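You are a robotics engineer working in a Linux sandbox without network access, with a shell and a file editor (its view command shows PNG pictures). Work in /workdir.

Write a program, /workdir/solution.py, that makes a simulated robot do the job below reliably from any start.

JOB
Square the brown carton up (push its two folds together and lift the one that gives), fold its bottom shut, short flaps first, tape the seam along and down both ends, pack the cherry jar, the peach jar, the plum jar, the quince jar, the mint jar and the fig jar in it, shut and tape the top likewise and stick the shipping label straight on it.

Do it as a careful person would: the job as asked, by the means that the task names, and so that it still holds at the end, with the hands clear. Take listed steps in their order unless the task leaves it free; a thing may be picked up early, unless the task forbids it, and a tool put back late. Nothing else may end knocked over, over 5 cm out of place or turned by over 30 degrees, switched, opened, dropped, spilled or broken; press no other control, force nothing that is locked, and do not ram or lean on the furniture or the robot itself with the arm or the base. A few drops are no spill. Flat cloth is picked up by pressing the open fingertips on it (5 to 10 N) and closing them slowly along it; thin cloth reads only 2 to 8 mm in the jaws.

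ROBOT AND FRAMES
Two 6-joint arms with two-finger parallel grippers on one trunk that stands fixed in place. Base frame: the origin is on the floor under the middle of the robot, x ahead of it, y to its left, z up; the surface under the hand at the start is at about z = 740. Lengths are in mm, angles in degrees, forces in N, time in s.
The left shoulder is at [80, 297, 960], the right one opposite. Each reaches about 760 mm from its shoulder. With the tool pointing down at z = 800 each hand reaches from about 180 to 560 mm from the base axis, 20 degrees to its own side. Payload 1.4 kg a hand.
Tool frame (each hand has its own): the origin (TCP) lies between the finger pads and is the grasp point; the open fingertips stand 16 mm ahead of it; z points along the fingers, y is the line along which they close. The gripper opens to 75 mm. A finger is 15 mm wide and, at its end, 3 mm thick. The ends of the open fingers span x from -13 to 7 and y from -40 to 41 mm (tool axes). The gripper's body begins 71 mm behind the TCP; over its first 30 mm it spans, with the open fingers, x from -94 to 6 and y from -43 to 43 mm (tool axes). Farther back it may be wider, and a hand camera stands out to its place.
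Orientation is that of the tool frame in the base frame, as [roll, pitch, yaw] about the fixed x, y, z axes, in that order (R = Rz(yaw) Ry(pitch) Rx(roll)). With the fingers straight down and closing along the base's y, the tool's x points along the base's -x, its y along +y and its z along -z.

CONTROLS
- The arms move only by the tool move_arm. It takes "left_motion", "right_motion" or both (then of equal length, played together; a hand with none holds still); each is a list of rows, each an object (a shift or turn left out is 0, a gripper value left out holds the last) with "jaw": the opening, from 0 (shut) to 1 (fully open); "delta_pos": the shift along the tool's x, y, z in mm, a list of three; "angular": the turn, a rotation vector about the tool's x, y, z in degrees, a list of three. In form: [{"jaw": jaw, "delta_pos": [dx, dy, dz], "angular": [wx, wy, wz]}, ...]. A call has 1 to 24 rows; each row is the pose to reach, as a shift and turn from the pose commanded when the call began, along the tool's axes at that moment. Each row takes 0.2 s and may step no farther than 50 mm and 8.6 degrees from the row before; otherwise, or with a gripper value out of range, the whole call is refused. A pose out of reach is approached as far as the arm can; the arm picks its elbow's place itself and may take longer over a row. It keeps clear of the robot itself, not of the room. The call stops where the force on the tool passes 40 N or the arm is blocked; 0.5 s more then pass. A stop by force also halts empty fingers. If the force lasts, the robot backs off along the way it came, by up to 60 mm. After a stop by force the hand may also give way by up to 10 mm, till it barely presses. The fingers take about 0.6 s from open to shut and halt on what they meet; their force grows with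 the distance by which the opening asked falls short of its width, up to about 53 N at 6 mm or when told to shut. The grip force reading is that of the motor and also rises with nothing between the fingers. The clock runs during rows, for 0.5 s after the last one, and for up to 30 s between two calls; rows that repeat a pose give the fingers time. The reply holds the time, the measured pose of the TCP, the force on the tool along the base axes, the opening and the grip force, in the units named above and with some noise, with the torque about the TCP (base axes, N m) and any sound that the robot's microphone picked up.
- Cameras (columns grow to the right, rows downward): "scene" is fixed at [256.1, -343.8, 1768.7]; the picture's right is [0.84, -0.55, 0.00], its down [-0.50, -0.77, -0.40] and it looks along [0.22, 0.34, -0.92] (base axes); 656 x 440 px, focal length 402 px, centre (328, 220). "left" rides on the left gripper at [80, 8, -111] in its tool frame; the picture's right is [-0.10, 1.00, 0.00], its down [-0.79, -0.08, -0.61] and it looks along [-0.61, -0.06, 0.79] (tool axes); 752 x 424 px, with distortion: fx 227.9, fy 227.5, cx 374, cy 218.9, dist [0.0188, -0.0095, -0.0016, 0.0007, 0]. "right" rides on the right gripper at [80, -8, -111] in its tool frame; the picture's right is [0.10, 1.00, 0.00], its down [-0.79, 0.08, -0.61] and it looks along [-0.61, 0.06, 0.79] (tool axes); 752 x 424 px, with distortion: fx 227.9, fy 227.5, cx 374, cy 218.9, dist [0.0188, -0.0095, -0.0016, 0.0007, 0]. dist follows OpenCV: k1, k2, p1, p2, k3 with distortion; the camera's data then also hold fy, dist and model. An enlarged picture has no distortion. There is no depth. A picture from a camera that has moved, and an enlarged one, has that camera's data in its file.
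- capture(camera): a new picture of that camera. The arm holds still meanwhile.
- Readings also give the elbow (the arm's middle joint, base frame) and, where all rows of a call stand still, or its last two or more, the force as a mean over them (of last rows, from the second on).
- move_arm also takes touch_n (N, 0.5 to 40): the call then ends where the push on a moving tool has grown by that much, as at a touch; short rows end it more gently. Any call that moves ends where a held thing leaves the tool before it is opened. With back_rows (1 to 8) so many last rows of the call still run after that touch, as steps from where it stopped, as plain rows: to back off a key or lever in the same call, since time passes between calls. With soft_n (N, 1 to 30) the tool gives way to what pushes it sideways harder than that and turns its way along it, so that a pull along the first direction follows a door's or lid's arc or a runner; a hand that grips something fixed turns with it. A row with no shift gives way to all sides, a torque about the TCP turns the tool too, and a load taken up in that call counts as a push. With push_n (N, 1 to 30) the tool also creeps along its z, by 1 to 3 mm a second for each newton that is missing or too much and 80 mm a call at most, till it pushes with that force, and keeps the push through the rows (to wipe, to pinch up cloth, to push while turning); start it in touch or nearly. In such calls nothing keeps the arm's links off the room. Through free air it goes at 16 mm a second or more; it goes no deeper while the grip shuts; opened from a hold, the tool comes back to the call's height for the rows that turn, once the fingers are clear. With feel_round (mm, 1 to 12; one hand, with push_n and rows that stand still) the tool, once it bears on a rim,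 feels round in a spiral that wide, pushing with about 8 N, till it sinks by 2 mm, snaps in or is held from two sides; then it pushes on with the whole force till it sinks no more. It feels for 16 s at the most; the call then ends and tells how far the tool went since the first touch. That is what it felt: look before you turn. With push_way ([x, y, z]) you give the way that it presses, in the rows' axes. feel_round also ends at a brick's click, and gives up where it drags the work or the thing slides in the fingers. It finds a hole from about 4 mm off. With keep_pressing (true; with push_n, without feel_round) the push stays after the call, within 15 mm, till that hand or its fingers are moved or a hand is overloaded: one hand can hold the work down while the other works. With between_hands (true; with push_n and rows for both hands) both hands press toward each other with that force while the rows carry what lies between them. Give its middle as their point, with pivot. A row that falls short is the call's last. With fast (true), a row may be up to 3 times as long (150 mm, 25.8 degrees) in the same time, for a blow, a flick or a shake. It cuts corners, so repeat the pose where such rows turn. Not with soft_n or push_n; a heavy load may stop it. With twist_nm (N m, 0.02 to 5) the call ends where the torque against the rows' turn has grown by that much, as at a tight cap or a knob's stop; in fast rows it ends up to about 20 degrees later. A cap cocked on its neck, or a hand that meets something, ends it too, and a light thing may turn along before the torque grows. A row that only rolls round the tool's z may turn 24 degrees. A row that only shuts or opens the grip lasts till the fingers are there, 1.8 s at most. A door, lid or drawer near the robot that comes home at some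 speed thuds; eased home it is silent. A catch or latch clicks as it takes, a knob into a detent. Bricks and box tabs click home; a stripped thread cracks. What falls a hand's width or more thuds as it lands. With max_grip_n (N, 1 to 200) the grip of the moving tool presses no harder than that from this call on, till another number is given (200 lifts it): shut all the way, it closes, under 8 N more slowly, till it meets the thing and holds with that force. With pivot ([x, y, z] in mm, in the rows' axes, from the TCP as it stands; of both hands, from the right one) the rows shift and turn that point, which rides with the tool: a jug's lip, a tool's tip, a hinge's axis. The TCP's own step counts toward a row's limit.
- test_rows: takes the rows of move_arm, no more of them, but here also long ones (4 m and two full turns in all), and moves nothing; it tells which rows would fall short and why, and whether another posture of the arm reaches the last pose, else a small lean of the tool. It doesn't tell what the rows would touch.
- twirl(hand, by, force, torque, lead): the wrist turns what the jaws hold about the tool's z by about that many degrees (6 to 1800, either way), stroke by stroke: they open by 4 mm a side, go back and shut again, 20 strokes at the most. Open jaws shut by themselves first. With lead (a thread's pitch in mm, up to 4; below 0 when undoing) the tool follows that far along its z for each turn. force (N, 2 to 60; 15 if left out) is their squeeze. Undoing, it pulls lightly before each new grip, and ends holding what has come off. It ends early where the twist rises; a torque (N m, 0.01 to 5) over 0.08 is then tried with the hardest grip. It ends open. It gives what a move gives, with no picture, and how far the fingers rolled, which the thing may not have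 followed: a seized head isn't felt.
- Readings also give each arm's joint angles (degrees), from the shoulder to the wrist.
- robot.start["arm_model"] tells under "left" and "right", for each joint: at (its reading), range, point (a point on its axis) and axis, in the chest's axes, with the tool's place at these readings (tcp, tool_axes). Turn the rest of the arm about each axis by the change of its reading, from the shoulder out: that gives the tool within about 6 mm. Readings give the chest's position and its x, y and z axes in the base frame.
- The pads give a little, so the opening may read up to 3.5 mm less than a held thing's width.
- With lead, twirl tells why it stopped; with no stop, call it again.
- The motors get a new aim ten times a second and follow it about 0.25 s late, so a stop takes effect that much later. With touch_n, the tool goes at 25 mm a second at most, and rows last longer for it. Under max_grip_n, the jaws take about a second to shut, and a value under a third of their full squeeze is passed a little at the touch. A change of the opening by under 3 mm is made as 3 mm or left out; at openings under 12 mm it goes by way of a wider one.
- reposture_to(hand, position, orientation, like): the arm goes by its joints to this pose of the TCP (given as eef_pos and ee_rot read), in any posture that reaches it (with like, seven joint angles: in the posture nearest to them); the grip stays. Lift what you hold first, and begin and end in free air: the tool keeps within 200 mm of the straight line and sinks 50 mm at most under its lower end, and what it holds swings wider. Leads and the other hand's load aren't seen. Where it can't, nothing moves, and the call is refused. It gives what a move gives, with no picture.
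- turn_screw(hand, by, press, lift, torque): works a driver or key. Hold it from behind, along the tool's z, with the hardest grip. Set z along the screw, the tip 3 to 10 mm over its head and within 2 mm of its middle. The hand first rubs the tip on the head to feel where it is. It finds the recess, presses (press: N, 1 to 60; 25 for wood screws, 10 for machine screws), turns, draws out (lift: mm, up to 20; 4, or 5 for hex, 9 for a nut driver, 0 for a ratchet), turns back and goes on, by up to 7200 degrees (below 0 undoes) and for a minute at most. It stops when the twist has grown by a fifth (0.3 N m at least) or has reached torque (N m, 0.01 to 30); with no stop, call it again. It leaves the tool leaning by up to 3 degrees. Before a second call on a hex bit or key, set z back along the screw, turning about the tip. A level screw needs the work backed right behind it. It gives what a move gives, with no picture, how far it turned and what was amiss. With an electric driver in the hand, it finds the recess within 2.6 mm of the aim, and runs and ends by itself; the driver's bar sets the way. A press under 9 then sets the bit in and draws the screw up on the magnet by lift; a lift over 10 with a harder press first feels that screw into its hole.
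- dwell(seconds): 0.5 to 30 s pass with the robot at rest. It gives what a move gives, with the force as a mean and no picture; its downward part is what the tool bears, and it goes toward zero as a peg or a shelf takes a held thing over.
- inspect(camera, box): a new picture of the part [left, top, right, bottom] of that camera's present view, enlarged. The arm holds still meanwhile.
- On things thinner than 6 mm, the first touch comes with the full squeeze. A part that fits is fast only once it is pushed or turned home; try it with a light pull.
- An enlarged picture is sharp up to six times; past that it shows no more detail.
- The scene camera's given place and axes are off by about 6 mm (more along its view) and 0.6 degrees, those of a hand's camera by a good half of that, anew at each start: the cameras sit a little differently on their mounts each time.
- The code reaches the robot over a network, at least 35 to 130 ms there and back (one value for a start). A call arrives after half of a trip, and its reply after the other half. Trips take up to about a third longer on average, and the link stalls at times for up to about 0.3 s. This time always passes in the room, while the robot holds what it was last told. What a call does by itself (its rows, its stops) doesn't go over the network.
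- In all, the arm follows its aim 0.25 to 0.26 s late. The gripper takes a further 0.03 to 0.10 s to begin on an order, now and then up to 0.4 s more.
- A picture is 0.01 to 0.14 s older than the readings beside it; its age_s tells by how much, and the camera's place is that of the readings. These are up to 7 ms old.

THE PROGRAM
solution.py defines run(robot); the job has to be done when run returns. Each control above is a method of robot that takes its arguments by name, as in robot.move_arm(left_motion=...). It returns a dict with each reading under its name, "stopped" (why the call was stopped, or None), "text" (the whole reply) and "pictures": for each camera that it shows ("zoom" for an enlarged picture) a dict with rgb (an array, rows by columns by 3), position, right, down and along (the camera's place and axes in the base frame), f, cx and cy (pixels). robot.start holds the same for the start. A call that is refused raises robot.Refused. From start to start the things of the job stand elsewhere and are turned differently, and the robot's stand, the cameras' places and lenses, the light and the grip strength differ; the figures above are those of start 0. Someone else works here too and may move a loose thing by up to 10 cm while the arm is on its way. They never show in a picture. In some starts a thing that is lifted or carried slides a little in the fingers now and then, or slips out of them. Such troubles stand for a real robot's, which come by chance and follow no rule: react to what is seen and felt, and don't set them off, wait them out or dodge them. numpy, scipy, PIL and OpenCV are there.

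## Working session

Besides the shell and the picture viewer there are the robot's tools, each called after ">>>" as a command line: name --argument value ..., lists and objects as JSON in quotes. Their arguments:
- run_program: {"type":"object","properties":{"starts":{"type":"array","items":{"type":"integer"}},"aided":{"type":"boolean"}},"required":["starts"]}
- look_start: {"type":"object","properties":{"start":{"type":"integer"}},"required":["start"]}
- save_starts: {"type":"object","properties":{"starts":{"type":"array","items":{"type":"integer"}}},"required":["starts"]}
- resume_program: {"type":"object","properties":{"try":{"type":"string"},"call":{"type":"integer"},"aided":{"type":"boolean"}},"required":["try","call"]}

Start 0 reads:
time_s: 0.0
left_eef_pos: [304.2, 254.1, 1012.3]
left_ee_rot: [-179.9, 0.5, 179.6]
left_force: [0.2, 0.1, -0.2]
left_ft_torque: [0.01, 0.02, -0.01]
left_grip_width: 75.0
left_grip_force: 0.1
left_joint angles: [9.1, 4.2, 0.0, 92.8, 82.5, 90.0, 8.7]
left_elbow: [99.1, 294.0, 1223.1]
right_eef_pos: [272.1, -24.3, 965.5]
right_ee_rot: [179.5, 0.0, -179.5]
right_force: [-0.3, -0.4, -0.7]
right_ft_torque: [0.01, 0.01, -0.02]
right_grip_width: 75.0
right_grip_force: 0.1
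right_joint angles: [47.0, 22.9, 0.0, 80.3, 76.4, 89.6, 46.5]
right_elbow: [143.8, -210.0, 1203.0]
chest position: [-0.1, 0.1, 960.1]
chest axes: [[1.0, 0.0, 0.0], [0.0, 1.0, 0.0], [0.0, 0.0, 1.0]]
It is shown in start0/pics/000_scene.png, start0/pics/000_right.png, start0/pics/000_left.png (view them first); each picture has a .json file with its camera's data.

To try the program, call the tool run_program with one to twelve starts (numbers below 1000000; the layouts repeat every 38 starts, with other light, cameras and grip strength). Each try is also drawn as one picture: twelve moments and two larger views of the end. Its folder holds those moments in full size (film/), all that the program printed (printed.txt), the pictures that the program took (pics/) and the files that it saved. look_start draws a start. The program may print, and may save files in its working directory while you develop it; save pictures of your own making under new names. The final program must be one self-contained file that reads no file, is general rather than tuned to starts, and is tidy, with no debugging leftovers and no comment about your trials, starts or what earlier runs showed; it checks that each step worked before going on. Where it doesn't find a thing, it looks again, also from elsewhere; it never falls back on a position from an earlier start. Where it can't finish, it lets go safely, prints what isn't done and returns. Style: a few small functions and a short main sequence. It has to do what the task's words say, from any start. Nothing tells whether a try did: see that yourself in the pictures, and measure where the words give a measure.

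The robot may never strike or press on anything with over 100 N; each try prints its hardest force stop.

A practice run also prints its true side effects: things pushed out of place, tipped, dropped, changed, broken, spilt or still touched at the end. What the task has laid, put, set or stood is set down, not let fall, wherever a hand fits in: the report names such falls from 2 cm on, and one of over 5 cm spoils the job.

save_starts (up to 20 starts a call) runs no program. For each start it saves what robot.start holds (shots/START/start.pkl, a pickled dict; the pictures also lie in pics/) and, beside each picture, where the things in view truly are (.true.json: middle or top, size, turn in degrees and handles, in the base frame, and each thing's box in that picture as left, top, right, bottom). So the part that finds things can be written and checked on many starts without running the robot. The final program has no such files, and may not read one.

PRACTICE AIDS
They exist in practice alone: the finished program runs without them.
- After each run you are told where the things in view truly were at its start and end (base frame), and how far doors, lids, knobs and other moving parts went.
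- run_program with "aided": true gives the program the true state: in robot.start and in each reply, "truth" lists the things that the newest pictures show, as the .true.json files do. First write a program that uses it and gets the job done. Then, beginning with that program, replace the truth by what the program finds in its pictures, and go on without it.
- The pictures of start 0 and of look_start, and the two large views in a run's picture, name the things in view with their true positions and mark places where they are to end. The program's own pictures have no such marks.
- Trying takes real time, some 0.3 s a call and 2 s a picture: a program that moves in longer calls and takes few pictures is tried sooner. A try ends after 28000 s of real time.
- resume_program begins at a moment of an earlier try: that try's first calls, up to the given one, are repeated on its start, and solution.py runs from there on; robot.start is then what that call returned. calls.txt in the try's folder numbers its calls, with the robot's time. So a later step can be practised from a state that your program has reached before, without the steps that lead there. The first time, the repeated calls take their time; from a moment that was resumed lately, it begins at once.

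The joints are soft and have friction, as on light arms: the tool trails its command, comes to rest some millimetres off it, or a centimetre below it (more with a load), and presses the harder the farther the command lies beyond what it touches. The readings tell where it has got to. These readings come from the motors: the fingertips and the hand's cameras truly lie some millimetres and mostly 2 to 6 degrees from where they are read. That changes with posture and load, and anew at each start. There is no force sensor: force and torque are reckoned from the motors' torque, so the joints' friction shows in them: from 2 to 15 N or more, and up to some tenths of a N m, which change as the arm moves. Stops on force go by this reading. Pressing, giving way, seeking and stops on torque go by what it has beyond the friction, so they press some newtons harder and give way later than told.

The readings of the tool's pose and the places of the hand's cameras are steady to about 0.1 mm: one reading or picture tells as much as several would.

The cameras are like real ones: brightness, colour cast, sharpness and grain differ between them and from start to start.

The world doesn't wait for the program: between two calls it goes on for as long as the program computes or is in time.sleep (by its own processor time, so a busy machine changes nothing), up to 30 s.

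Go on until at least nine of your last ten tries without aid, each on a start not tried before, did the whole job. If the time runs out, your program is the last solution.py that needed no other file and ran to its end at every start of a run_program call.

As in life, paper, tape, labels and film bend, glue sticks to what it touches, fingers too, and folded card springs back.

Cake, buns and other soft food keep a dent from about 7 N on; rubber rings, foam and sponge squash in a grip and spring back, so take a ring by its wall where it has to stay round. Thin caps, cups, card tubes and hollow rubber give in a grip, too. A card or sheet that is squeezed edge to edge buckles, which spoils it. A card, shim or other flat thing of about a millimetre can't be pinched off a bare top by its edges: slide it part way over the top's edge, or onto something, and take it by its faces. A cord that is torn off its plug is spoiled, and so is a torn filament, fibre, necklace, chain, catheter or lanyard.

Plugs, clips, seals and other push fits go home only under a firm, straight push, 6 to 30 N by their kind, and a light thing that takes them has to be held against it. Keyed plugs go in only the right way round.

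```bash
cd /workdir; ls -laR . | head -50; nproc; free -g; python3 -c "import numpy, scipy, cv2, PIL; print(numpy.__version__, scipy.__version__, cv2.__version__, PIL.__version__)"; pip list 2>/dev/null
```

```text
.:
total 16
drwxr-xr-x  4 agent agent 4096 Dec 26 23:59 .
drwxr-xr-x 22 root  root  4096 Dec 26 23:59 ..
drwxr-xr-x  2 agent agent 4096 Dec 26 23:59 pics
drwxr-xr-x  3 agent agent 4096 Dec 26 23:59 start0

./pics:
total 8
drwxr-xr-x 2 agent agent 4096 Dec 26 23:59 .
drwxr-xr-x 4 agent agent 4096 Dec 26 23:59 ..

./start0:
total 12
drwxr-xr-x 3 agent agent 4096 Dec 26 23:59 .
drwxr-xr-x 4 agent agent 4096 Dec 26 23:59 ..
drwxr-xr-x 2 agent agent 4096 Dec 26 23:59 pics

./start0/pics:
total 1544
drwxr-xr-x 2 agent agent   4096 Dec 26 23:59 .
drwxr-xr-x 3 agent agent   4096 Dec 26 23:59 ..
-rw-r--r-- 1 agent agent    275 Jan  1  1970 000_left.json
-rw-r--r-- 1 agent agent 499656 Jan  1  1970 000_left.png
-rw-r--r-- 1 agent agent    274 Jan  1  1970 000_right.json
-rw-r--r-- 1 agent agent 503039 Jan  1  1970 000_right.png
-rw-r--r-- 1 agent agent    196 Jan  1  1970 000_scene.json
-rw-r--r-- 1 agent agent 556072 Jan  1  1970 000_scene.png
2
               total        used        free      shared  buff/cache   available
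Mem:               3           0           3           0           0           3
Swap:              0           0           0
2.3.5 1.16.1 4.12.0 12.3.0
```

View /workdir/start0/pics/000_scene.png

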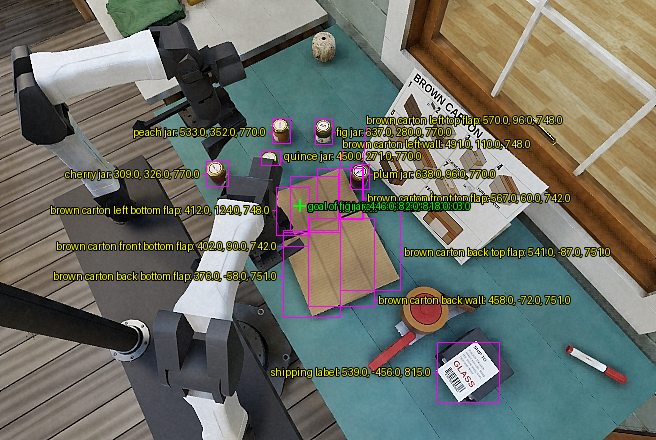

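View /workdir/start0/pics/000_right.png

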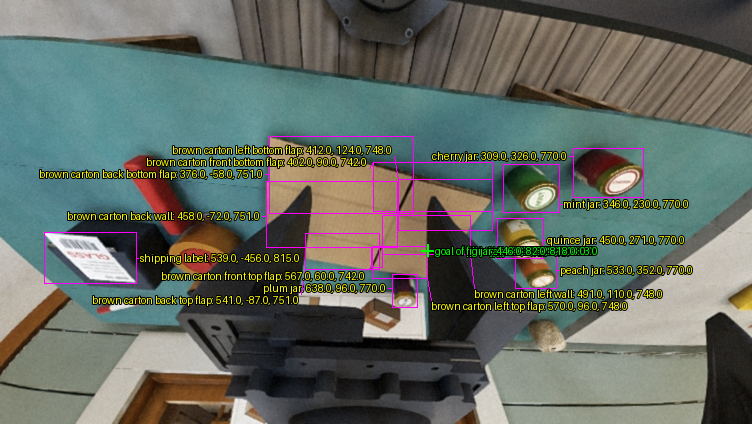

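View /workdir/start0/pics/000_left.png

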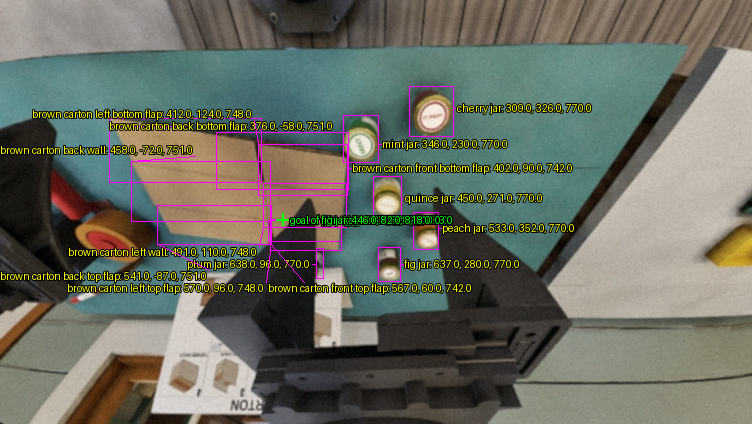

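>>> save_starts --starts '[0,1,2,3,4,5,6,7,8,9,10,11,12,13,14,15,16,17,18,19]'

```text
shots/0: start.pkl, pics/000_scene.true.json, pics/000_right.true.json, pics/000_left.true.json
shots/1: start.pkl, pics/000_scene.true.json, pics/000_right.true.json, pics/000_left.true.json
shots/2: start.pkl, pics/000_scene.true.json, pics/000_right.true.json, pics/000_left.true.json
shots/3: start.pkl, pics/000_scene.true.json, pics/000_right.true.json, pics/000_left.true.json
shots/4: start.pkl, pics/000_scene.true.json, pics/000_right.true.json, pics/000_left.true.json
shots/5: start.pkl, pics/000_scene.true.json, pics/000_right.true.json, pics/000_left.true.json
shots/6: start.pkl, pics/000_scene.true.json, pics/000_right.true.json, pics/000_left.true.json
shots/7: start.pkl, pics/000_scene.true.json, pics/000_right.true.json, pics/000_left.true.json
shots/8: start.pkl, pics/000_scene.true.json, pics/000_right.true.json, pics/000_left.true.json
shots/9: start.pkl, pics/000_scene.true.json, pics/000_right.true.json, pics/000_left.true.json
shots/10: start.pkl, pics/000_scene.true.json, pics/000_right.true.json, pics/000_left.true.json
shots/11: start.pkl, pics/000_scene.true.json, pics/000_right.true.json, pics/000_left.true.json
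shots/12: start.pkl, pics/000_scene.true.json, pics/000_right.true.json, pics/000_left.true.json
shots/13: start.pkl, pics/000_scene.true.json, pics/000_right.true.json, pics/000_left.true.json
shots/14: start.pkl, pics/000_scene.true.json, pics/000_right.true.json, pics/000_left.true.json
shots/15: start.pkl, pics/000_scene.true.json, pics/000_right.true.json, pics/000_left.true.json
shots/16: start.pkl, pics/000_scene.true.json, pics/000_right.true.json, pics/000_left.true.json
shots/17: start.pkl, pics/000_scene.true.json, pics/000_right.true.json, pics/000_left.true.json
shots/18: start.pkl, pics/000_scene.true.json, pics/000_right.true.json, pics/000_left.true.json
shots/19: start.pkl, pics/000_scene.true.json, pics/000_right.true.json, pics/000_left.true.json
```

```bash
cd /workdir; cat start0/pics/*.json
```

```text
{"position": [222.6, 263.8, 1123.4], "right": [0.1034, 0.9946, 0.0009], "down": [0.7816, -0.0818, 0.6183], "along": [0.615, -0.0632, -0.7859], "f": 227.9, "cx": 374.0, "cy": 218.9, "fy": 227.5, "dist": [0.0188, -0.0095, -0.0016, 0.0007, 0], "model": "radial", "age_s": 0.029}{"position": [192.7, -33.3, 1076.7], "right": [-0.1075, 0.9942, 0.0107], "down": [0.786, 0.0784, 0.6132], "along": [0.6088, 0.0744, -0.7898], "f": 227.9, "cx": 374.0, "cy": 218.9, "fy": 227.5, "dist": [0.0188, -0.0095, -0.0016, 0.0007, 0], "model": "radial", "age_s": 0.029}{"position": [256.1, -343.8, 1768.7], "right": [0.836, -0.5487, 0.0], "down": [-0.5025, -0.7657, -0.4014], "along": [0.2202, 0.3356, -0.9159], "f": 402.0, "cx": 328.0, "cy": 220.0, "age_s": 0.096}
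```

>>> save_starts --starts '[20,21,22,23,24,25,26,27,28,29,30,31,32,33,34,35,36,37]'

```text
shots/20: start.pkl, pics/000_scene.true.json, pics/000_right.true.json, pics/000_left.true.json
shots/21: start.pkl, pics/000_scene.true.json, pics/000_right.true.json, pics/000_left.true.json
shots/22: start.pkl, pics/000_scene.true.json, pics/000_right.true.json, pics/000_left.true.json
shots/23: start.pkl, pics/000_scene.true.json, pics/000_right.true.json, pics/000_left.true.json
shots/24: start.pkl, pics/000_scene.true.json, pics/000_right.true.json, pics/000_left.true.json
shots/25: start.pkl, pics/000_scene.true.json, pics/000_right.true.json, pics/000_left.true.json
shots/26: start.pkl, pics/000_scene.true.json, pics/000_right.true.json, pics/000_left.true.json
shots/27: start.pkl, pics/000_scene.true.json, pics/000_right.true.json, pics/000_left.true.json
shots/28: start.pkl, pics/000_scene.true.json, pics/000_right.true.json, pics/000_left.true.json
shots/29: start.pkl, pics/000_scene.true.json, pics/000_right.true.json, pics/000_left.true.json
shots/30: start.pkl, pics/000_scene.true.json, pics/000_right.true.json, pics/000_left.true.json
shots/31: start.pkl, pics/000_scene.true.json, pics/000_right.true.json, pics/000_left.true.json
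shots/32: start.pkl, pics/000_scene.true.json, pics/000_right.true.json, pics/000_left.true.json
shots/33: start.pkl, pics/000_scene.true.json, pics/000_right.true.json, pics/000_left.true.json
shots/34: start.pkl, pics/000_scene.true.json, pics/000_right.true.json, pics/000_left.true.json
shots/35: start.pkl, pics/000_scene.true.json, pics/000_right.true.json, pics/000_left.true.json
shots/36: start.pkl, pics/000_scene.true.json, pics/000_right.true.json, pics/000_left.true.json
shots/37: start.pkl, pics/000_scene.true.json, pics/000_right.true.json, pics/000_left.true.json
```

```bash
cd /workdir; ls -R shots/0; python3 - <<'E'
import pickle, json, numpy as np
s=pickle.load(open('shots/0/start.pkl','rb'))
for k,v in s.items():
    if k=='pictures':
        for c,p in v.items():
            print(c,{a:(b.shape if hasattr(b,'shape') else b) for a,b in p.items()})
    else: print(k,repr(v))
for c in ['scene','right','left']:
    print(c); 
    d=json.load(open(f'shots/0/pics/000_{c}.true.json'))
    if isinstance(d,list):
        for x in d: print(x)
    else: print(d)
E
```

```text
shots/0:
pics
start.pkl

shots/0/pics:
000_left.json
000_left.png
000_left.true.json
000_right.json
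000_right.png
000_right.true.json
000_scene.json
000_scene.png
000_scene.true.json
stopped None
text 'time_s: 0.0\nleft_eef_pos: [304.2, 254.1, 1012.3]\nleft_ee_rot: [-179.9, 0.5, 179.6]\nleft_force: [0.2, 0.1, -0.2]\nleft_ft_torque: [0.01, 0.02, -0.01]\nleft_grip_width: 75.0\nleft_grip_force: 0.1\nleft_joint angles: [9.1, 4.2, 0.0, 92.8, 82.5, 90.0, 8.7]\nleft_elbow: [99.1, 294.0, 1223.1]\nright_eef_pos: [272.1, -24.3, 965.5]\nright_ee_rot: [179.5, 0.0, -179.5]\nright_force: [-0.3, -0.4, -0.7]\nright_ft_torque: [0.01, 0.01, -0.02]\nright_grip_width: 75.0\nright_grip_force: 0.1\nright_joint angles: [47.0, 22.9, 0.0, 80.3, 76.4, 89.6, 46.5]\nright_elbow: [143.8, -210.0, 1203.0]\nchest position: [-0.1, 0.1, 960.1]\nchest axes: [[1.0, 0.0, 0.0], [0.0, 1.0, 0.0], [0.0, 0.0, 1.0]]'
time_s 0.0
left_eef_pos [304.2, 254.1, 1012.3]
left_ee_rot [-179.9, 0.5, 179.6]
left_force [0.2, 0.1, -0.2]
left_ft_torque [0.01, 0.02, -0.01]
left_grip_width 75.0
left_grip_force 0.1
left_joint angles [9.1, 4.2, 0.0, 92.8, 82.5, 90.0, 8.7]
left_elbow [99.1, 294.0, 1223.1]
right_eef_pos [272.1, -24.3, 965.5]
right_ee_rot [179.5, 0.0, -179.5]
right_force [-0.3, -0.4, -0.7]
right_ft_torque [0.01, 0.01, -0.02]
right_grip_width 75.0
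right_grip_force 0.1
right_joint angles [47.0, 22.9, 0.0, 80.3, 76.4, 89.6, 46.5]
right_elbow [143.8, -210.0, 1203.0]
chest position [-0.1, 0.1, 960.1]
chest axes [[1.0, 0.0, 0.0], [0.0, 1.0, 0.0], [0.0, 0.0, 1.0]]
scene {'position': (3,), 'right': (3,), 'down': (3,), 'along': (3,), 'f': 402.0, 'cx': 328.0, 'cy': 220.0, 'age_s': 0.096, 'rgb': (440, 656, 3)}
right {'position': (3,), 'right': (3,), 'down': (3,), 'along': (3,), 'f': 227.9, 'cx': 374.0, 'cy': 218.9, 'fy': 227.5, 'dist': (5,), 'model': 'radial', 'age_s': 0.029, 'rgb': (424, 752, 3)}
left {'position': (3,), 'right': (3,), 'down': (3,), 'along': (3,), 'f': 227.9, 'cx': 374.0, 'cy': 218.9, 'fy': 227.5, 'dist': (5,), 'model': 'radial', 'age_s': 0.029, 'rgb': (424, 752, 3)}
arm_model {'left': {'at': [9.14, 4.21, 0.0, 92.82, 82.51, 90.0, 8.74], 'range': [[-148.0, 173.0], [-88.0, 118.0], [0.0, 0.0], [2.0, 175.0], [-88.0, 88.0], [2.0, 178.0], [-118.0, 118.0]], 'point': [[60.0, 300.0, -40.9], [79.7, 296.8, 0.0], [79.7, 296.8, 0.0], [98.9, 293.7, 263.3], [346.2, 253.9, 292.9], [385.8, 247.6, 219.2], [347.1, 253.8, 183.6]], 'axis': [[0.0, 0.0, -1.0], [0.1589, 0.9873, 0.0], [0.0, 0.0, 0.0], [0.1589, 0.9873, 0.0], [0.1589, 0.9873, 0.0], [0.9873, -0.1589, 0.0081], [-0.008, 0.0012, 1.0]], 'slides': [False, False, False, False, False, False, False], 'tcp': [304.1, 253.9, 52.2], 'tool_axes': [[-0.9999, 0.007, -0.008], [0.007, 1.0, -0.0012], [0.008, -0.0012, -1.0]]}, 'right': {'at': [46.98, 22.89, 0.0, 80.31, 76.39, 89.64, 46.46], 'range': [[-148.0, 173.0], [-88.0, 118.0], [0.0, 0.0], [2.0, 175.0], [-88.0, 88.0], [2.0, 178.0], [-118.0, 118.0]], 'point': [[60.0, -300.0, -40.9], [73.6, -285.4, 0.0], [73.6, -285.4, 0.0], [143.7, -210.3, 243.2], [315.8, -25.9, 245.7], [343.1, 3.4, 172.0], [316.2, -25.1, 136.4]], 'axis': [[0.0, 0.0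, 1.0], [-0.7311, 0.6822, 0.0], [0.0, 0.0, 0.0], [-0.7311, 0.6822, 0.0], [-0.7311, 0.6822, 0.0], [-0.6822, -0.7311, -0.0072], [0.0003, 0.0096, -1.0]], 'slides': [False, False, False, False, False, False, False], 'tcp': [272.2, -24.3, 5.4], 'tool_axes': [[-1.0, -0.0091, -0.0004], [-0.0091, 0.9999, 0.0096], [0.0003, 0.0096, -1.0]]}}
scene
{'time_s': 0.0, 'things': [{'name': 'cherry jar', 'centre': [309.0, 326.0, 770.0], 'size': [50.0, 50.0, 61.0], 'yaw': 97.0, 'tilt': 0, 'foot_top_z': [740.0, 801.0], 'box': [206, 161, 228, 186]}, {'name': 'brown carton inside', 'top': [446.0, 82.0, 818.0], 'size': [208.0, 138.0], 'yaw': -100.0}, {'name': 'peach jar', 'centre': [533.0, 352.0, 770.0], 'size': [50.0, 50.0, 61.0], 'yaw': -122.0, 'tilt': 0, 'foot_top_z': [740.0, 801.0], 'box': [272, 118, 290, 143]}, {'name': 'plum jar', 'centre': [638.0, 96.0, 770.0], 'size': [50.0, 50.0, 61.0], 'yaw': 178.0, 'tilt': 0, 'foot_top_z': [740.0, 801.0], 'box': [350, 164, 369, 189]}, {'name': 'quince jar', 'centre': [450.0, 271.0, 770.0], 'size': [50.0, 50.0, 61.0], 'yaw': -102.0, 'tilt': 0, 'foot_top_z': [740.0, 801.0], 'box': [261, 151, 280, 165]}, {'name': 'mint jar', 'centre': [346.0, 230.0, 770.0], 'size': [50.0, 50.0, 61.0], 'yaw': -161.0, 'tilt': 0, 'foot_top_z': [740.0, 801.0]}, {'name': 'fig jar', 'centre': [637.0, 280.0, 770.0], 'size': [50.0, 50.0, 61.0], 'yaw': -55.0, 'tilt': 0, 'foot_top_z': [740.0, 801.0], 'box': [315, 119, 332, 144]}, {'name': 'shipping label', 'centre': [539.0, -456.0, 815.0], 'size': [76.0, 114.0, 0.0], 'yaw': -91.0, 'tilt': 0, 'foot_top_z': [814.0, 816.0], 'box': [437, 342, 499, 402]}, {'name': 'brown carton back bottom flap', 'centre': [376.0, -58.0, 751.0], 'handles': [[340.0, -87.0, 751.0]], 'moves': 'turns', 'axis': [-0.18, -0.98, 0.0], 'pivot': [413.0, -64.0,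 751.0], 'now': 0.0, 'shut_open': [90.0, 0.0], 'box': [283, 232, 340, 317]}, {'name': 'brown carton front bottom flap', 'centre': [402.0, 90.0, 742.0], 'handles': [[379.0, 130.0, 742.0]], 'moves': 'turns', 'axis': [0.18, 0.98, 0.0], 'pivot': [440.0, 83.0, 742.0], 'now': 0.0, 'shut_open': [90.0, 0.0], 'box': [283, 230, 308, 246]}, {'name': 'brown carton back wall', 'centre': [458.0, -72.0, 751.0], 'moves': 'turns', 'axis': [-0.98, 0.18, 0.0], 'pivot': [439.0, -181.0, 749.0], 'now': 178.0, 'shut_open': [90.0, 0.0], 'box': [308, 218, 374, 306]}, {'name': 'brown carton left bottom flap', 'centre': [412.0, 124.0, 748.0], 'handles': [[379.0, 106.0, 749.0]], 'moves': 'turns', 'axis': [-0.18, -0.98, 0.03], 'pivot': [450.0, 117.0, 748.0], 'now': 0.0, 'shut_open': [90.0, 0.0], 'box': [276, 187, 309, 235]}, {'name': 'brown carton left wall', 'centre': [491.0, 110.0, 748.0], 'moves': 'turns', 'axis': [-0.98, 0.18, 0.0], 'pivot': [478.0, 36.0, 749.0], 'now': 2.0, 'shut_open': [90.0, 0.0], 'box': [290, 176, 338, 230]}, {'name': 'brown carton back top flap', 'centre': [541.0, -87.0, 751.0], 'handles': [[570.0, -92.0, 751.0]], 'moves': 'turns', 'axis': [0.18, 0.98, 0.0], 'pivot': [503.0, -80.0, 751.0], 'now': 0.0, 'shut_open': [90.0, 0.0], 'box': [340, 210, 400, 290]}, {'name': 'brown carton front top flap', 'centre': [567.0, 60.0, 742.0], 'handles': [[597.0, 55.0, 742.0]], 'moves': 'turns', 'axis': [-0.18, -0.98, 0.0], 'pivot': [530.0, 67.0, 742.0], 'now': 0.0, 'shut_open': [90.0, 0.0], 'box': [339, 168, 363, 219]}, {'name': 'brown carton left top flap', 'centre': [570.0, 96.0, 748.0], 'handles': [[599.0, 90.0, 748.0]], 'moves': 'turns', 'axis': [0.18, 0.98, -0.03], 'pivot': [532.0, 102.0, 748.0], 'now': 0.0, 'shut_open': [90.0, 0.0], 'box': [317, 168, 362, 218]}]}
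right
{'time_s': 0.0, 'things': [{'name': 'cherry jar', 'centre': [309.0, 326.0, 770.0], 'size': [50.0, 50.0, 61.0], 'yaw': 97.0, 'tilt': 0, 'foot_top_z': [740.0, 801.0], 'box': [573, 148, 643, 197]}, {'name': 'brown carton inside', 'top': [446.0, 82.0, 818.0], 'size': [208.0, 138.0], 'yaw': -100.0}, {'name': 'peach jar', 'centre': [533.0, 352.0, 770.0], 'size': [50.0, 50.0, 61.0], 'yaw': -122.0, 'tilt': 0, 'foot_top_z': [740.0, 801.0], 'box': [515, 252, 556, 288]}, {'name': 'plum jar', 'centre': [638.0, 96.0, 770.0], 'size': [50.0, 50.0, 61.0], 'yaw': 178.0, 'tilt': 0, 'foot_top_z': [740.0, 801.0], 'box': [392, 274, 417, 307]}, {'name': 'quince jar', 'centre': [450.0, 271.0, 770.0], 'size': [50.0, 50.0, 61.0], 'yaw': -102.0, 'tilt': 0, 'foot_top_z': [740.0, 801.0], 'box': [497, 218, 543, 258]}, {'name': 'mint jar', 'centre': [346.0, 230.0, 770.0], 'size': [50.0, 50.0, 61.0], 'yaw': -161.0, 'tilt': 0, 'foot_top_z': [740.0, 801.0], 'box': [503, 164, 559, 212]}, {'name': 'fig jar', 'centre': [637.0, 280.0, 770.0], 'size': [50.0, 50.0, 61.0], 'yaw': -55.0, 'tilt': 0, 'foot_top_z': [740.0, 801.0]}, {'name': 'shipping label', 'centre': [539.0, -456.0, 815.0], 'size': [76.0, 114.0, 0.0], 'yaw': -91.0, 'tilt': 0, 'foot_top_z': [814.0, 816.0], 'box': [44, 232, 136, 283]}, {'name': 'brown carton back bottom flap', 'centre': [376.0, -58.0, 751.0], 'handles': [[340.0, -87.0, 751.0]], 'moves': 'turns', 'axis': [-0.18, -0.98, 0.0], 'pivot': [413.0, -64.0, 751.0], 'now': 0.0, 'shut_open': [90.0, 0.0], 'box': [269, 136, 413, 213]}, {'name': 'brown carton front bottom flap', 'centre': [402.0, 90.0, 742.0], 'handles': [[379.0, 130.0, 742.0]], 'moves': 'turns', 'axis': [0.18, 0.98, 0.0], 'pivot': [440.0, 83.0, 742.0], 'now': 0.0, 'shut_open': [90.0, 0.0], 'box': [373, 162, 492, 211]}, {'name':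 'brown carton back wall', 'centre': [458.0, -72.0, 751.0], 'moves': 'turns', 'axis': [-0.98, 0.18, 0.0], 'pivot': [439.0, -181.0, 749.0], 'now': 178.0, 'shut_open': [90.0, 0.0], 'box': [266, 181, 397, 247]}, {'name': 'brown carton left bottom flap', 'centre': [412.0, 124.0, 748.0], 'handles': [[379.0, 106.0, 749.0]], 'moves': 'turns', 'axis': [-0.18, -0.98, 0.03], 'pivot': [450.0, 117.0, 748.0], 'now': 0.0, 'shut_open': [90.0, 0.0], 'box': [398, 179, 492, 230]}, {'name': 'brown carton left wall', 'centre': [491.0, 110.0, 748.0], 'moves': 'turns', 'axis': [-0.98, 0.18, 0.0], 'pivot': [478.0, 36.0, 749.0], 'now': 2.0, 'shut_open': [90.0, 0.0], 'box': [382, 215, 470, 254]}, {'name': 'brown carton back top flap', 'centre': [541.0, -87.0, 751.0], 'handles': [[570.0, -92.0, 751.0]], 'moves': 'turns', 'axis': [0.18, 0.98, 0.0], 'pivot': [503.0, -80.0, 751.0], 'now': 0.0, 'shut_open': [90.0, 0.0], 'box': [305, 233, 379, 269]}, {'name': 'brown carton front top flap', 'centre': [567.0, 60.0, 742.0], 'handles': [[597.0, 55.0, 742.0]], 'moves': 'turns', 'axis': [-0.18, -0.98, 0.0], 'pivot': [530.0, 67.0, 742.0], 'now': 0.0, 'shut_open': [90.0, 0.0], 'box': [371, 247, 382, 267]}, {'name': 'brown carton left top flap', 'centre': [570.0, 96.0, 748.0], 'handles': [[599.0, 90.0, 748.0]], 'moves': 'turns', 'axis': [0.18, 0.98, -0.03], 'pivot': [532.0, 102.0, 748.0], 'now': 0.0, 'shut_open': [90.0, 0.0], 'box': [372, 246, 427, 278]}]}
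left
{'time_s': 0.0, 'things': [{'name': 'cherry jar', 'centre': [309.0, 326.0, 770.0], 'size': [50.0, 50.0, 61.0], 'yaw': 97.0, 'tilt': 0, 'foot_top_z': [740.0, 801.0], 'box': [409, 86, 453, 136]}, {'name': 'brown carton inside', 'top': [446.0, 82.0, 818.0], 'size': [208.0, 138.0], 'yaw': -100.0}, {'name': 'peach jar', 'centre': [533.0, 352.0, 770.0], 'size': [50.0, 50.0, 61.0], 'yaw': -122.0, 'tilt': 0, 'foot_top_z': [740.0, 801.0], 'box': [413, 212, 438, 249]}, {'name': 'plum jar', 'centre': [638.0, 96.0, 770.0], 'size': [50.0, 50.0, 61.0], 'yaw': 178.0, 'tilt': 0, 'foot_top_z': [740.0, 801.0], 'box': [316, 248, 323, 278]}, {'name': 'quince jar', 'centre': [450.0, 271.0, 770.0], 'size': [50.0, 50.0, 61.0], 'yaw': -102.0, 'tilt': 0, 'foot_top_z': [740.0, 801.0], 'box': [373, 176, 401, 217]}, {'name': 'mint jar', 'centre': [346.0, 230.0, 770.0], 'size': [50.0, 50.0, 61.0], 'yaw': -161.0, 'tilt': 0, 'foot_top_z': [740.0, 801.0], 'box': [343, 115, 378, 162]}, {'name': 'fig jar', 'centre': [637.0, 280.0, 770.0], 'size': [50.0, 50.0, 61.0], 'yaw': -55.0, 'tilt': 0, 'foot_top_z': [740.0, 801.0], 'box': [378, 247, 400, 281]}, {'name': 'shipping label', 'centre': [539.0, -456.0, 815.0], 'size': [76.0, 114.0, 0.0], 'yaw': -91.0, 'tilt': 0, 'foot_top_z': [814.0, 816.0]}, {'name': 'brown carton back bottom flap', 'centre': [376.0, -58.0, 751.0], 'handles': [[340.0, -87.0, 751.0]], 'moves': 'turns', 'axis': [-0.18, -0.98, 0.0], 'pivot': [413.0, -64.0, 751.0], 'now': 0.0, 'shut_open': [90.0, 0.0], 'box': [109, 118, 261, 182]}, {'name': 'brown carton front bottom flap', 'centre': [402.0, 90.0, 742.0], 'handles': [[379.0, 130.0, 742.0]], 'moves': 'turns', 'axis': [0.18, 0.98, 0.0], 'pivot': [440.0, 83.0, 742.0], 'now': 0.0, 'shut_open': [90.0, 0.0], 'box': [216, 132, 348, 189]}, {'name':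 'brown carton back wall', 'centre': [458.0, -72.0, 751.0], 'moves': 'turns', 'axis': [-0.98, 0.18, 0.0], 'pivot': [439.0, -181.0, 749.0], 'now': 178.0, 'shut_open': [90.0, 0.0], 'box': [131, 161, 270, 221]}, {'name': 'brown carton left bottom flap', 'centre': [412.0, 124.0, 748.0], 'handles': [[379.0, 106.0, 749.0]], 'moves': 'turns', 'axis': [-0.18, -0.98, 0.03], 'pivot': [450.0, 117.0, 748.0], 'now': 0.0, 'shut_open': [90.0, 0.0], 'box': [258, 144, 347, 195]}, {'name': 'brown carton left wall', 'centre': [491.0, 110.0, 748.0], 'moves': 'turns', 'axis': [-0.98, 0.18, 0.0], 'pivot': [478.0, 36.0, 749.0], 'now': 2.0, 'shut_open': [90.0, 0.0], 'box': [263, 183, 346, 227]}, {'name': 'brown carton back top flap', 'centre': [541.0, -87.0, 751.0], 'handles': [[570.0, -92.0, 751.0]], 'moves': 'turns', 'axis': [0.18, 0.98, 0.0], 'pivot': [503.0, -80.0, 751.0], 'now': 0.0, 'shut_open': [90.0, 0.0], 'box': [157, 205, 271, 244]}, {'name': 'brown carton front top flap', 'centre': [567.0, 60.0, 742.0], 'handles': [[597.0, 55.0, 742.0]], 'moves': 'turns', 'axis': [-0.18, -0.98, 0.0], 'pivot': [530.0, 67.0, 742.0], 'now': 0.0, 'shut_open': [90.0, 0.0], 'box': [268, 220, 341, 241]}, {'name': 'brown carton left top flap', 'centre': [570.0, 96.0, 748.0], 'handles': [[599.0, 90.0, 748.0]], 'moves': 'turns', 'axis': [0.18, 0.98, -0.03], 'pivot': [532.0, 102.0, 748.0], 'now': 0.0, 'shut_open': [90.0, 0.0], 'box': [270, 219, 341, 250]}]}
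```

```bash
cd /workdir; python3 - <<'E'
import pickle, json, numpy as np, cv2
ims=[]
for i in range(38):
    s=pickle.load(open(f'shots/{i}/start.pkl','rb'))
    im=s['pictures']['scene']['rgb'][:,:,::-1].copy()
    cv2.putText(im,str(i),(10,30),0,1,(0,0,255),2)
    ims.append(im)
    T={}
    for c in ['scene','right','left']:
        for t in json.load(open(f'shots/{i}/pics/000_{c}.true.json'))['things']: T[t['name']]=t
    ins=T['brown carton inside']
    lab=T.get('shipping label',{})
    print(i,ins['top'],ins['size'],ins['yaw'],'lab',lab.get('centre'),lab.get('size'),lab.get('yaw'),[ (n[:-4],[int(v) for v in t['centre'][:2]]) for n,t in T.items() if n.endswith('jar')],[t['size'] for n,t in T.items() if n.endswith('jar')][0], [n for n in T if 'jar' not in n and 'carton' not in n], np.round(s['pictures']['scene']['position']))
while len(ims)%6: ims.append(np.zeros_like(ims[0]))
for k in range(len(ims)//6):
    g=ims[k*6:k*6+6]
    cv2.imwrite(f'pics/m{k}.png',np.vstack([np.hstack(g[:3]),np.hstack(g[3:])]))
E
```

```text
0 [446.0, 82.0, 818.0] [208.0, 138.0] -100.0 lab [539.0, -456.0, 815.0] [76.0, 114.0, 0.0] -91.0 [('cherry', [309, 326]), ('peach', [533, 352]), ('plum', [638, 96]), ('quince', [450, 271]), ('mint', [346, 230]), ('fig', [637, 280])] [50.0, 50.0, 61.0] ['shipping label'] [ 256. -344. 1769.]
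1 [495.0, 178.0, 818.0] [208.0, 138.0] -106.0 lab [539.0, -361.0, 815.0] [76.0, 114.0, 0.0] -113.0 [('cherry', [428, 518]), ('peach', [567, 446]), ('plum', [513, 344]), ('quince', [702, 381]), ('mint', [733, 120]), ('fig', [679, 488])] [50.0, 50.0, 61.0] ['shipping label'] [ 319.  241. 1831.]
2 [399.0, 29.0, 818.0] [208.0, 138.0] -101.0 lab [583.0, -451.0, 815.0] [76.0, 114.0, 0.0] -117.0 [('cherry', [468, 228]), ('peach', [668, 145]), ('plum', [492, 316]), ('quince', [651, 233]), ('mint', [663, 349]), ('fig', [488, 471])] [50.0, 50.0, 61.0] ['shipping label'] [ 301.  237. 1881.]
3 [461.0, 93.0, 818.0] [208.0, 138.0] -91.0 lab [479.0, -476.0, 815.0] [76.0, 114.0, 0.0] -70.0 [('cherry', [352, 228]), ('peach', [437, 300]), ('plum', [456, 453]), ('quince', [668, 302]), ('mint', [417, 375]), ('fig', [521, 274])] [50.0, 50.0, 61.0] ['shipping label'] [ 260. -690. 1671.]
4 [403.0, 22.0, 818.0] [208.0, 138.0] -55.0 lab [576.0, -488.0, 815.0] [76.0, 114.0, 0.0] -86.0 [('cherry', [490, 330]), ('peach', [540, 233]), ('plum', [691, 268]), ('quince', [385, 285]), ('mint', [656, 369]), ('fig', [555, 477])] [50.0, 50.0, 61.0] ['shipping label'] [ 301.   66. 1902.]
5 [468.0, 74.0, 818.0] [208.0, 138.0] -86.0 lab [524.0, -460.0, 815.0] [76.0, 114.0, 0.0] -82.0 [('cherry', [455, 337]), ('peach', [536, 232]), ('plum', [700, 216]), ('quince', [715, 356]), ('mint', [576, 333]), ('fig', [670, 112])] [50.0, 50.0, 61.0] ['shipping label', 'red tape gun'] [ 267.  138. 1908.]
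6 [309.0, 23.0, 818.0] [208.0, 138.0] -78.0 lab [600.0, -421.0, 815.0] [76.0, 114.0, 0.0] -86.0 [('cherry', [492, 348]), ('peach', [389, 236]), ('plum', [452, 468]), ('quince', [390, 351]), ('mint', [296, 214]), ('fig', [568, 94])] [50.0, 50.0, 61.0] ['shipping label'] [ 148.  299. 1828.]
7 [403.0, 68.0, 818.0] [208.0, 138.0] -88.0 lab [534.0, -477.0, 815.0] [76.0, 114.0, 0.0] -74.0 [('cherry', [330, 224]), ('peach', [481, 487]), ('plum', [356, 324]), ('quince', [528, 405]), ('mint', [319, 437]), ('fig', [552, 218])] [50.0, 50.0, 61.0] ['shipping label'] [ 122.  227. 1859.]
8 [335.0, 46.0, 818.0] [208.0, 138.0] -115.0 lab [557.0, -515.0, 815.0] [76.0, 114.0, 0.0] -94.0 [('cherry', [548, 13]), ('peach', [298, 292]), ('plum', [507, 294]), ('quince', [449, 408]), ('mint', [486, 205]), ('fig', [577, 154])] [50.0, 50.0, 61.0] ['shipping label'] [ -61.  166. 2152.]
9 [468.0, 113.0, 818.0] [208.0, 138.0] -87.0 lab [552.0, -402.0, 815.0] [76.0, 114.0, 0.0] -97.0 [('cherry', [434, 298]), ('peach', [330, 244]), ('plum', [525, 525]), ('quince', [695, 195]), ('mint', [350, 395]), ('fig', [594, 511])] [50.0, 50.0, 61.0] ['shipping label'] [ 150.  650. 1659.]
10 [372.0, 74.0, 818.0] [208.0, 138.0] -93.0 lab [539.0, -483.0, 815.0] [76.0, 114.0, 0.0] -71.0 [('cherry', [267, 253]), ('peach', [520, 264]), ('plum', [420, 241]), ('quince', [383, 377]), ('mint', [594, -17]), ('fig', [557, 397])] [50.0, 50.0, 61.0] ['shipping label'] [ 186.  144. 1860.]
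11 [446.0, 91.0, 818.0] [208.0, 138.0] -113.0 lab [398.0, -480.0, 815.0] [76.0, 114.0, 0.0] -95.0 [('cherry', [330, 453]), ('peach', [455, 253]), ('plum', [315, 234]), ('quince', [370, 343]), ('mint', [619, 253]), ('fig', [481, 374])] [50.0, 50.0, 61.0] ['shipping label'] [ 178. -102. 1861.]
12 [359.0, 161.0, 818.0] [208.0, 138.0] -117.0 lab [389.0, -437.0, 815.0] [76.0, 114.0, 0.0] -109.0 [('cherry', [492, 340]), ('peach', [247, 313]), ('plum', [250, 207]), ('quince', [406, 483]), ('mint', [540, 485]), ('fig', [352, 370])] [50.0, 50.0, 61.0] ['shipping label'] [ -27.  270. 2204.]
13 [431.0, 11.0, 818.0] [208.0, 138.0] -77.0 lab [608.0, -487.0, 815.0] [76.0, 114.0, 0.0] -53.0 [('cherry', [583, 237]), ('peach', [681, 202]), ('plum', [411, 323]), ('quince', [386, 237]), ('mint', [497, 245]), ('fig', [403, 411])] [50.0, 50.0, 61.0] ['shipping label'] [ 284.   38. 1918.]
14 [293.0, 46.0, 818.0] [208.0, 138.0] -79.0 lab [544.0, -447.0, 815.0] [76.0, 114.0, 0.0] -103.0 [('cherry', [409, 270]), ('peach', [606, 425]), ('plum', [633, -5]), ('quince', [518, 222]), ('mint', [617, 77]), ('fig', [440, 419])] [50.0, 50.0, 61.0] ['shipping label', 'red tape gun', 'label feeder'] [ 243.   55. 1895.]
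15 [365.0, 38.0, 818.0] [208.0, 138.0] -84.0 lab [567.0, -471.0, 815.0] [76.0, 114.0, 0.0] -93.0 [('cherry', [593, 381]), ('peach', [570, 285]), ('plum', [393, 305]), ('quince', [348, 219]), ('mint', [695, 333]), ('fig', [499, 450])] [50.0, 50.0, 61.0] ['shipping label'] [ 203.  468. 2157.]
16 [421.0, 25.0, 818.0] [208.0, 138.0] -96.0 lab [751.0, -509.0, 815.0] [76.0, 114.0, 0.0] -107.0 [('cherry', [511, 303]), ('peach', [561, 182]), ('plum', [716, 39]), ('quince', [619, 299]), ('mint', [698, 206]), ('fig', [468, 186])] [50.0, 50.0, 61.0] ['shipping label'] [ 295.  172. 1906.]
17 [411.0, 195.0, 818.0] [208.0, 138.0] -80.0 lab [501.0, -387.0, 815.0] [76.0, 114.0, 0.0] -56.0 [('cherry', [450, 400]), ('peach', [308, 313]), ('plum', [654, 239]), ('quince', [539, 386]), ('mint', [343, 495]), ('fig', [538, 469])] [50.0, 50.0, 61.0] ['shipping label'] [ 278.  325. 1814.]
18 [350.0, 160.0, 818.0] [208.0, 138.0] -90.0 lab [475.0, -340.0, 815.0] [76.0, 114.0, 0.0] -90.0 [('cherry', [403, 326]), ('peach', [448, 518]), ('plum', [218, 285]), ('quince', [574, 468]), ('mint', [346, 539]), ('fig', [596, 334])] [50.0, 50.0, 61.0] ['shipping label', 'red tape gun'] [  54.  187. 2206.]
19 [294.0, -15.0, 818.0] [208.0, 138.0] -56.0 lab [357.0, -545.0, 815.0] [76.0, 114.0, 0.0] -66.0 [('cherry', [320, 257]), ('peach', [448, 304]), ('plum', [228, 360]), ('quince', [373, 386]), ('mint', [442, 208]), ('fig', [562, 304])] [50.0, 50.0, 61.0] ['shipping label'] [  93. -211. 1862.]
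20 [292.0, 92.0, 818.0] [208.0, 138.0] -91.0 lab [386.0, -473.0, 815.0] [76.0, 114.0, 0.0] -109.0 [('cherry', [275, 354]), ('peach', [254, 262]), ('plum', [521, 45]), ('quince', [483, 268]), ('mint', [578, 239]), ('fig', [507, 446])] [50.0, 50.0, 61.0] ['shipping label'] [  -3.  100. 1870.]
21 [381.0, 226.0, 818.0] [208.0, 138.0] -98.0 lab [537.0, -365.0, 815.0] [76.0, 114.0, 0.0] -116.0 [('cherry', [266, 375]), ('peach', [514, 511]), ('plum', [301, 479]), ('quince', [427, 396]), ('mint', [558, 352]), ('fig', [626, 451])] [50.0, 50.0, 61.0] ['shipping label', 'red tape gun'] [ 178.   91. 1885.]
22 [300.0, 10.0, 818.0] [208.0, 138.0] -90.0 lab [425.0, -490.0, 815.0] [76.0, 114.0, 0.0] -90.0 [('cherry', [418, 389]), ('peach', [244, 246]), ('plum', [536, 202]), ('quince', [280, 325]), ('mint', [446, 301]), ('fig', [514, -36])] [50.0, 50.0, 61.0] ['shipping label'] [ 116.  -19. 1854.]
23 [365.0, 54.0, 818.0] [208.0, 138.0] -94.0 lab [515.0, -457.0, 815.0] [76.0, 114.0, 0.0] -124.0 [('cherry', [385, 231]), ('peach', [357, 469]), ('plum', [478, 271]), ('quince', [273, 348]), ('mint', [563, 226]), ('fig', [513, 376])] [50.0, 50.0, 61.0] ['shipping label'] [ 145.  -44. 1862.]
24 [417.0, 91.0, 818.0] [208.0, 138.0] -93.0 lab [458.0, -439.0, 815.0] [76.0, 114.0, 0.0] -72.0 [('cherry', [374, 329]), ('peach', [374, 416]), ('plum', [569, 507]), ('quince', [715, 386]), ('mint', [599, 279]), ('fig', [478, 290])] [50.0, 50.0, 61.0] ['shipping label'] [ 183.  305. 1836.]
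25 [411.0, 26.0, 818.0] [208.0, 138.0] -91.0 lab [494.0, -496.0, 815.0] [76.0, 114.0, 0.0] -86.0 [('cherry', [388, 403]), ('peach', [706, 317]), ('plum', [603, 286]), ('quince', [481, 329]), ('mint', [501, 202]), ('fig', [418, 209])] [50.0, 50.0, 61.0] ['shipping label'] [ 243.  -83. 1854.]
26 [400.0, 97.0, 818.0] [208.0, 138.0] -6.0 lab [389.0, -399.0, 815.0] [76.0, 114.0, 0.0] -102.0 [('cherry', [219, 383]), ('peach', [452, 282]), ('plum', [504, 387]), ('quince', [395, 496]), ('mint', [281, 467]), ('fig', [552, 299])] [50.0, 50.0, 61.0] ['shipping label'] [ 204.  252. 1818.]
27 [360.0, 117.0, 818.0] [208.0, 138.0] -91.0 lab [568.0, -431.0, 815.0] [76.0, 114.0, 0.0] -91.0 [('cherry', [332, 304]), ('peach', [380, 460]), ('plum', [518, 354]), ('quince', [566, 278]), ('mint', [414, 352]), ('fig', [578, 508])] [50.0, 50.0, 61.0] ['shipping label'] [ 257.  193. 1886.]
28 [404.0, 125.0, 818.0] [208.0, 138.0] -118.0 lab [609.0, -395.0, 815.0] [76.0, 114.0, 0.0] -94.0 [('cherry', [356, 303]), ('peach', [244, 355]), ('plum', [563, 283]), ('quince', [273, 512]), ('mint', [406, 484]), ('fig', [489, 384])] [50.0, 50.0, 61.0] ['shipping label'] [-822. 1404. 2176.]
29 [400.0, 110.0, 818.0] [208.0, 138.0] -90.0 lab [525.0, -390.0, 815.0] [76.0, 114.0, 0.0] -90.0 [('cherry', [270, 244]), ('peach', [618, 376]), ('plum', [609, 80]), ('quince', [516, 495]), ('mint', [471, 282]), ('fig', [602, 466])] [50.0, 50.0, 61.0] ['shipping label', 'red tape gun', 'label feeder'] [ -49.   39. 2145.]
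30 [451.0, 110.0, 818.0] [208.0, 138.0] -102.0 lab [559.0, -413.0, 815.0] [76.0, 114.0, 0.0] -112.0 [('cherry', [300, 463]), ('peach', [497, 355]), ('plum', [684, 399]), ('quince', [631, 313]), ('mint', [477, 267]), ('fig', [516, 443])] [50.0, 50.0, 61.0] ['shipping label', 'red tape gun'] [ 247.  -43. 1856.]
31 [468.0, 39.0, 818.0] [208.0, 138.0] -80.0 lab [530.0, -473.0, 815.0] [76.0, 114.0, 0.0] -108.0 [('cherry', [387, 243]), ('peach', [287, 246]), ('plum', [432, 375]), ('quince', [567, 218]), ('mint', [651, 327]), ('fig', [539, 438])] [50.0, 50.0, 61.0] ['shipping label', 'red tape gun'] [ 251. -297. 1838.]
32 [351.0, 23.0, 818.0] [208.0, 138.0] -88.0 lab [560.0, -513.0, 815.0] [76.0, 114.0, 0.0] -93.0 [('cherry', [618, 273]), ('peach', [366, 334]), ('plum', [424, 235]), ('quince', [470, 327]), ('mint', [669, -120]), ('fig', [515, 418])] [50.0, 50.0, 61.0] ['shipping label'] [ 113.  237. 2187.]
33 [450.0, 110.0, 818.0] [208.0, 138.0] -90.0 lab [575.0, -390.0, 815.0] [76.0, 114.0, 0.0] -90.0 [('cherry', [419, 270]), ('peach', [321, 303]), ('plum', [657, 95]), ('quince', [678, 341]), ('mint', [362, 486]), ('fig', [604, 477])] [50.0, 50.0, 61.0] ['shipping label', 'red tape gun', 'label feeder'] [ 301.  108. 1861.]
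34 [460.0, 41.0, 818.0] [208.0, 138.0] -107.0 lab [706.0, -473.0, 815.0] [76.0, 114.0, 0.0] -85.0 [('cherry', [714, 154]), ('peach', [422, 351]), ('plum', [663, -29]), ('quince', [566, 370]), ('mint', [585, 196]), ('fig', [495, 213])] [50.0, 50.0, 61.0] ['shipping label'] [ 318. -394. 1785.]
35 [389.0, 51.0, 818.0] [208.0, 138.0] -71.0 lab [552.0, -469.0, 815.0] [76.0, 114.0, 0.0] -84.0 [('cherry', [578, 305]), ('peach', [342, 344]), ('plum', [462, 274]), ('quince', [594, 395]), ('mint', [627, 211]), ('fig', [382, 244])] [50.0, 50.0, 61.0] ['shipping label'] [ 158.  -14. 1898.]
36 [361.0, 186.0, 818.0] [208.0, 138.0] -108.0 lab [473.0, -397.0, 815.0] [76.0, 114.0, 0.0] -57.0 [('cherry', [312, 432]), ('peach', [661, 442]), ('plum', [404, 337]), ('quince', [419, 505]), ('mint', [488, 421]), ('fig', [568, 334])] [50.0, 50.0, 61.0] ['shipping label'] [ 277.  326. 1854.]
37 [400.0, 110.0, 818.0] [208.0, 138.0] -90.0 lab [525.0, -390.0, 815.0] [76.0, 114.0, 0.0] -90.0 [('cherry', [634, 268]), ('peach', [479, 336]), ('plum', [425, 478]), ('quince', [345, 316]), ('mint', [628, 180]), ('fig', [629, 368])] [50.0, 50.0, 61.0] ['shipping label'] [ 197. -693. 1504.]
```

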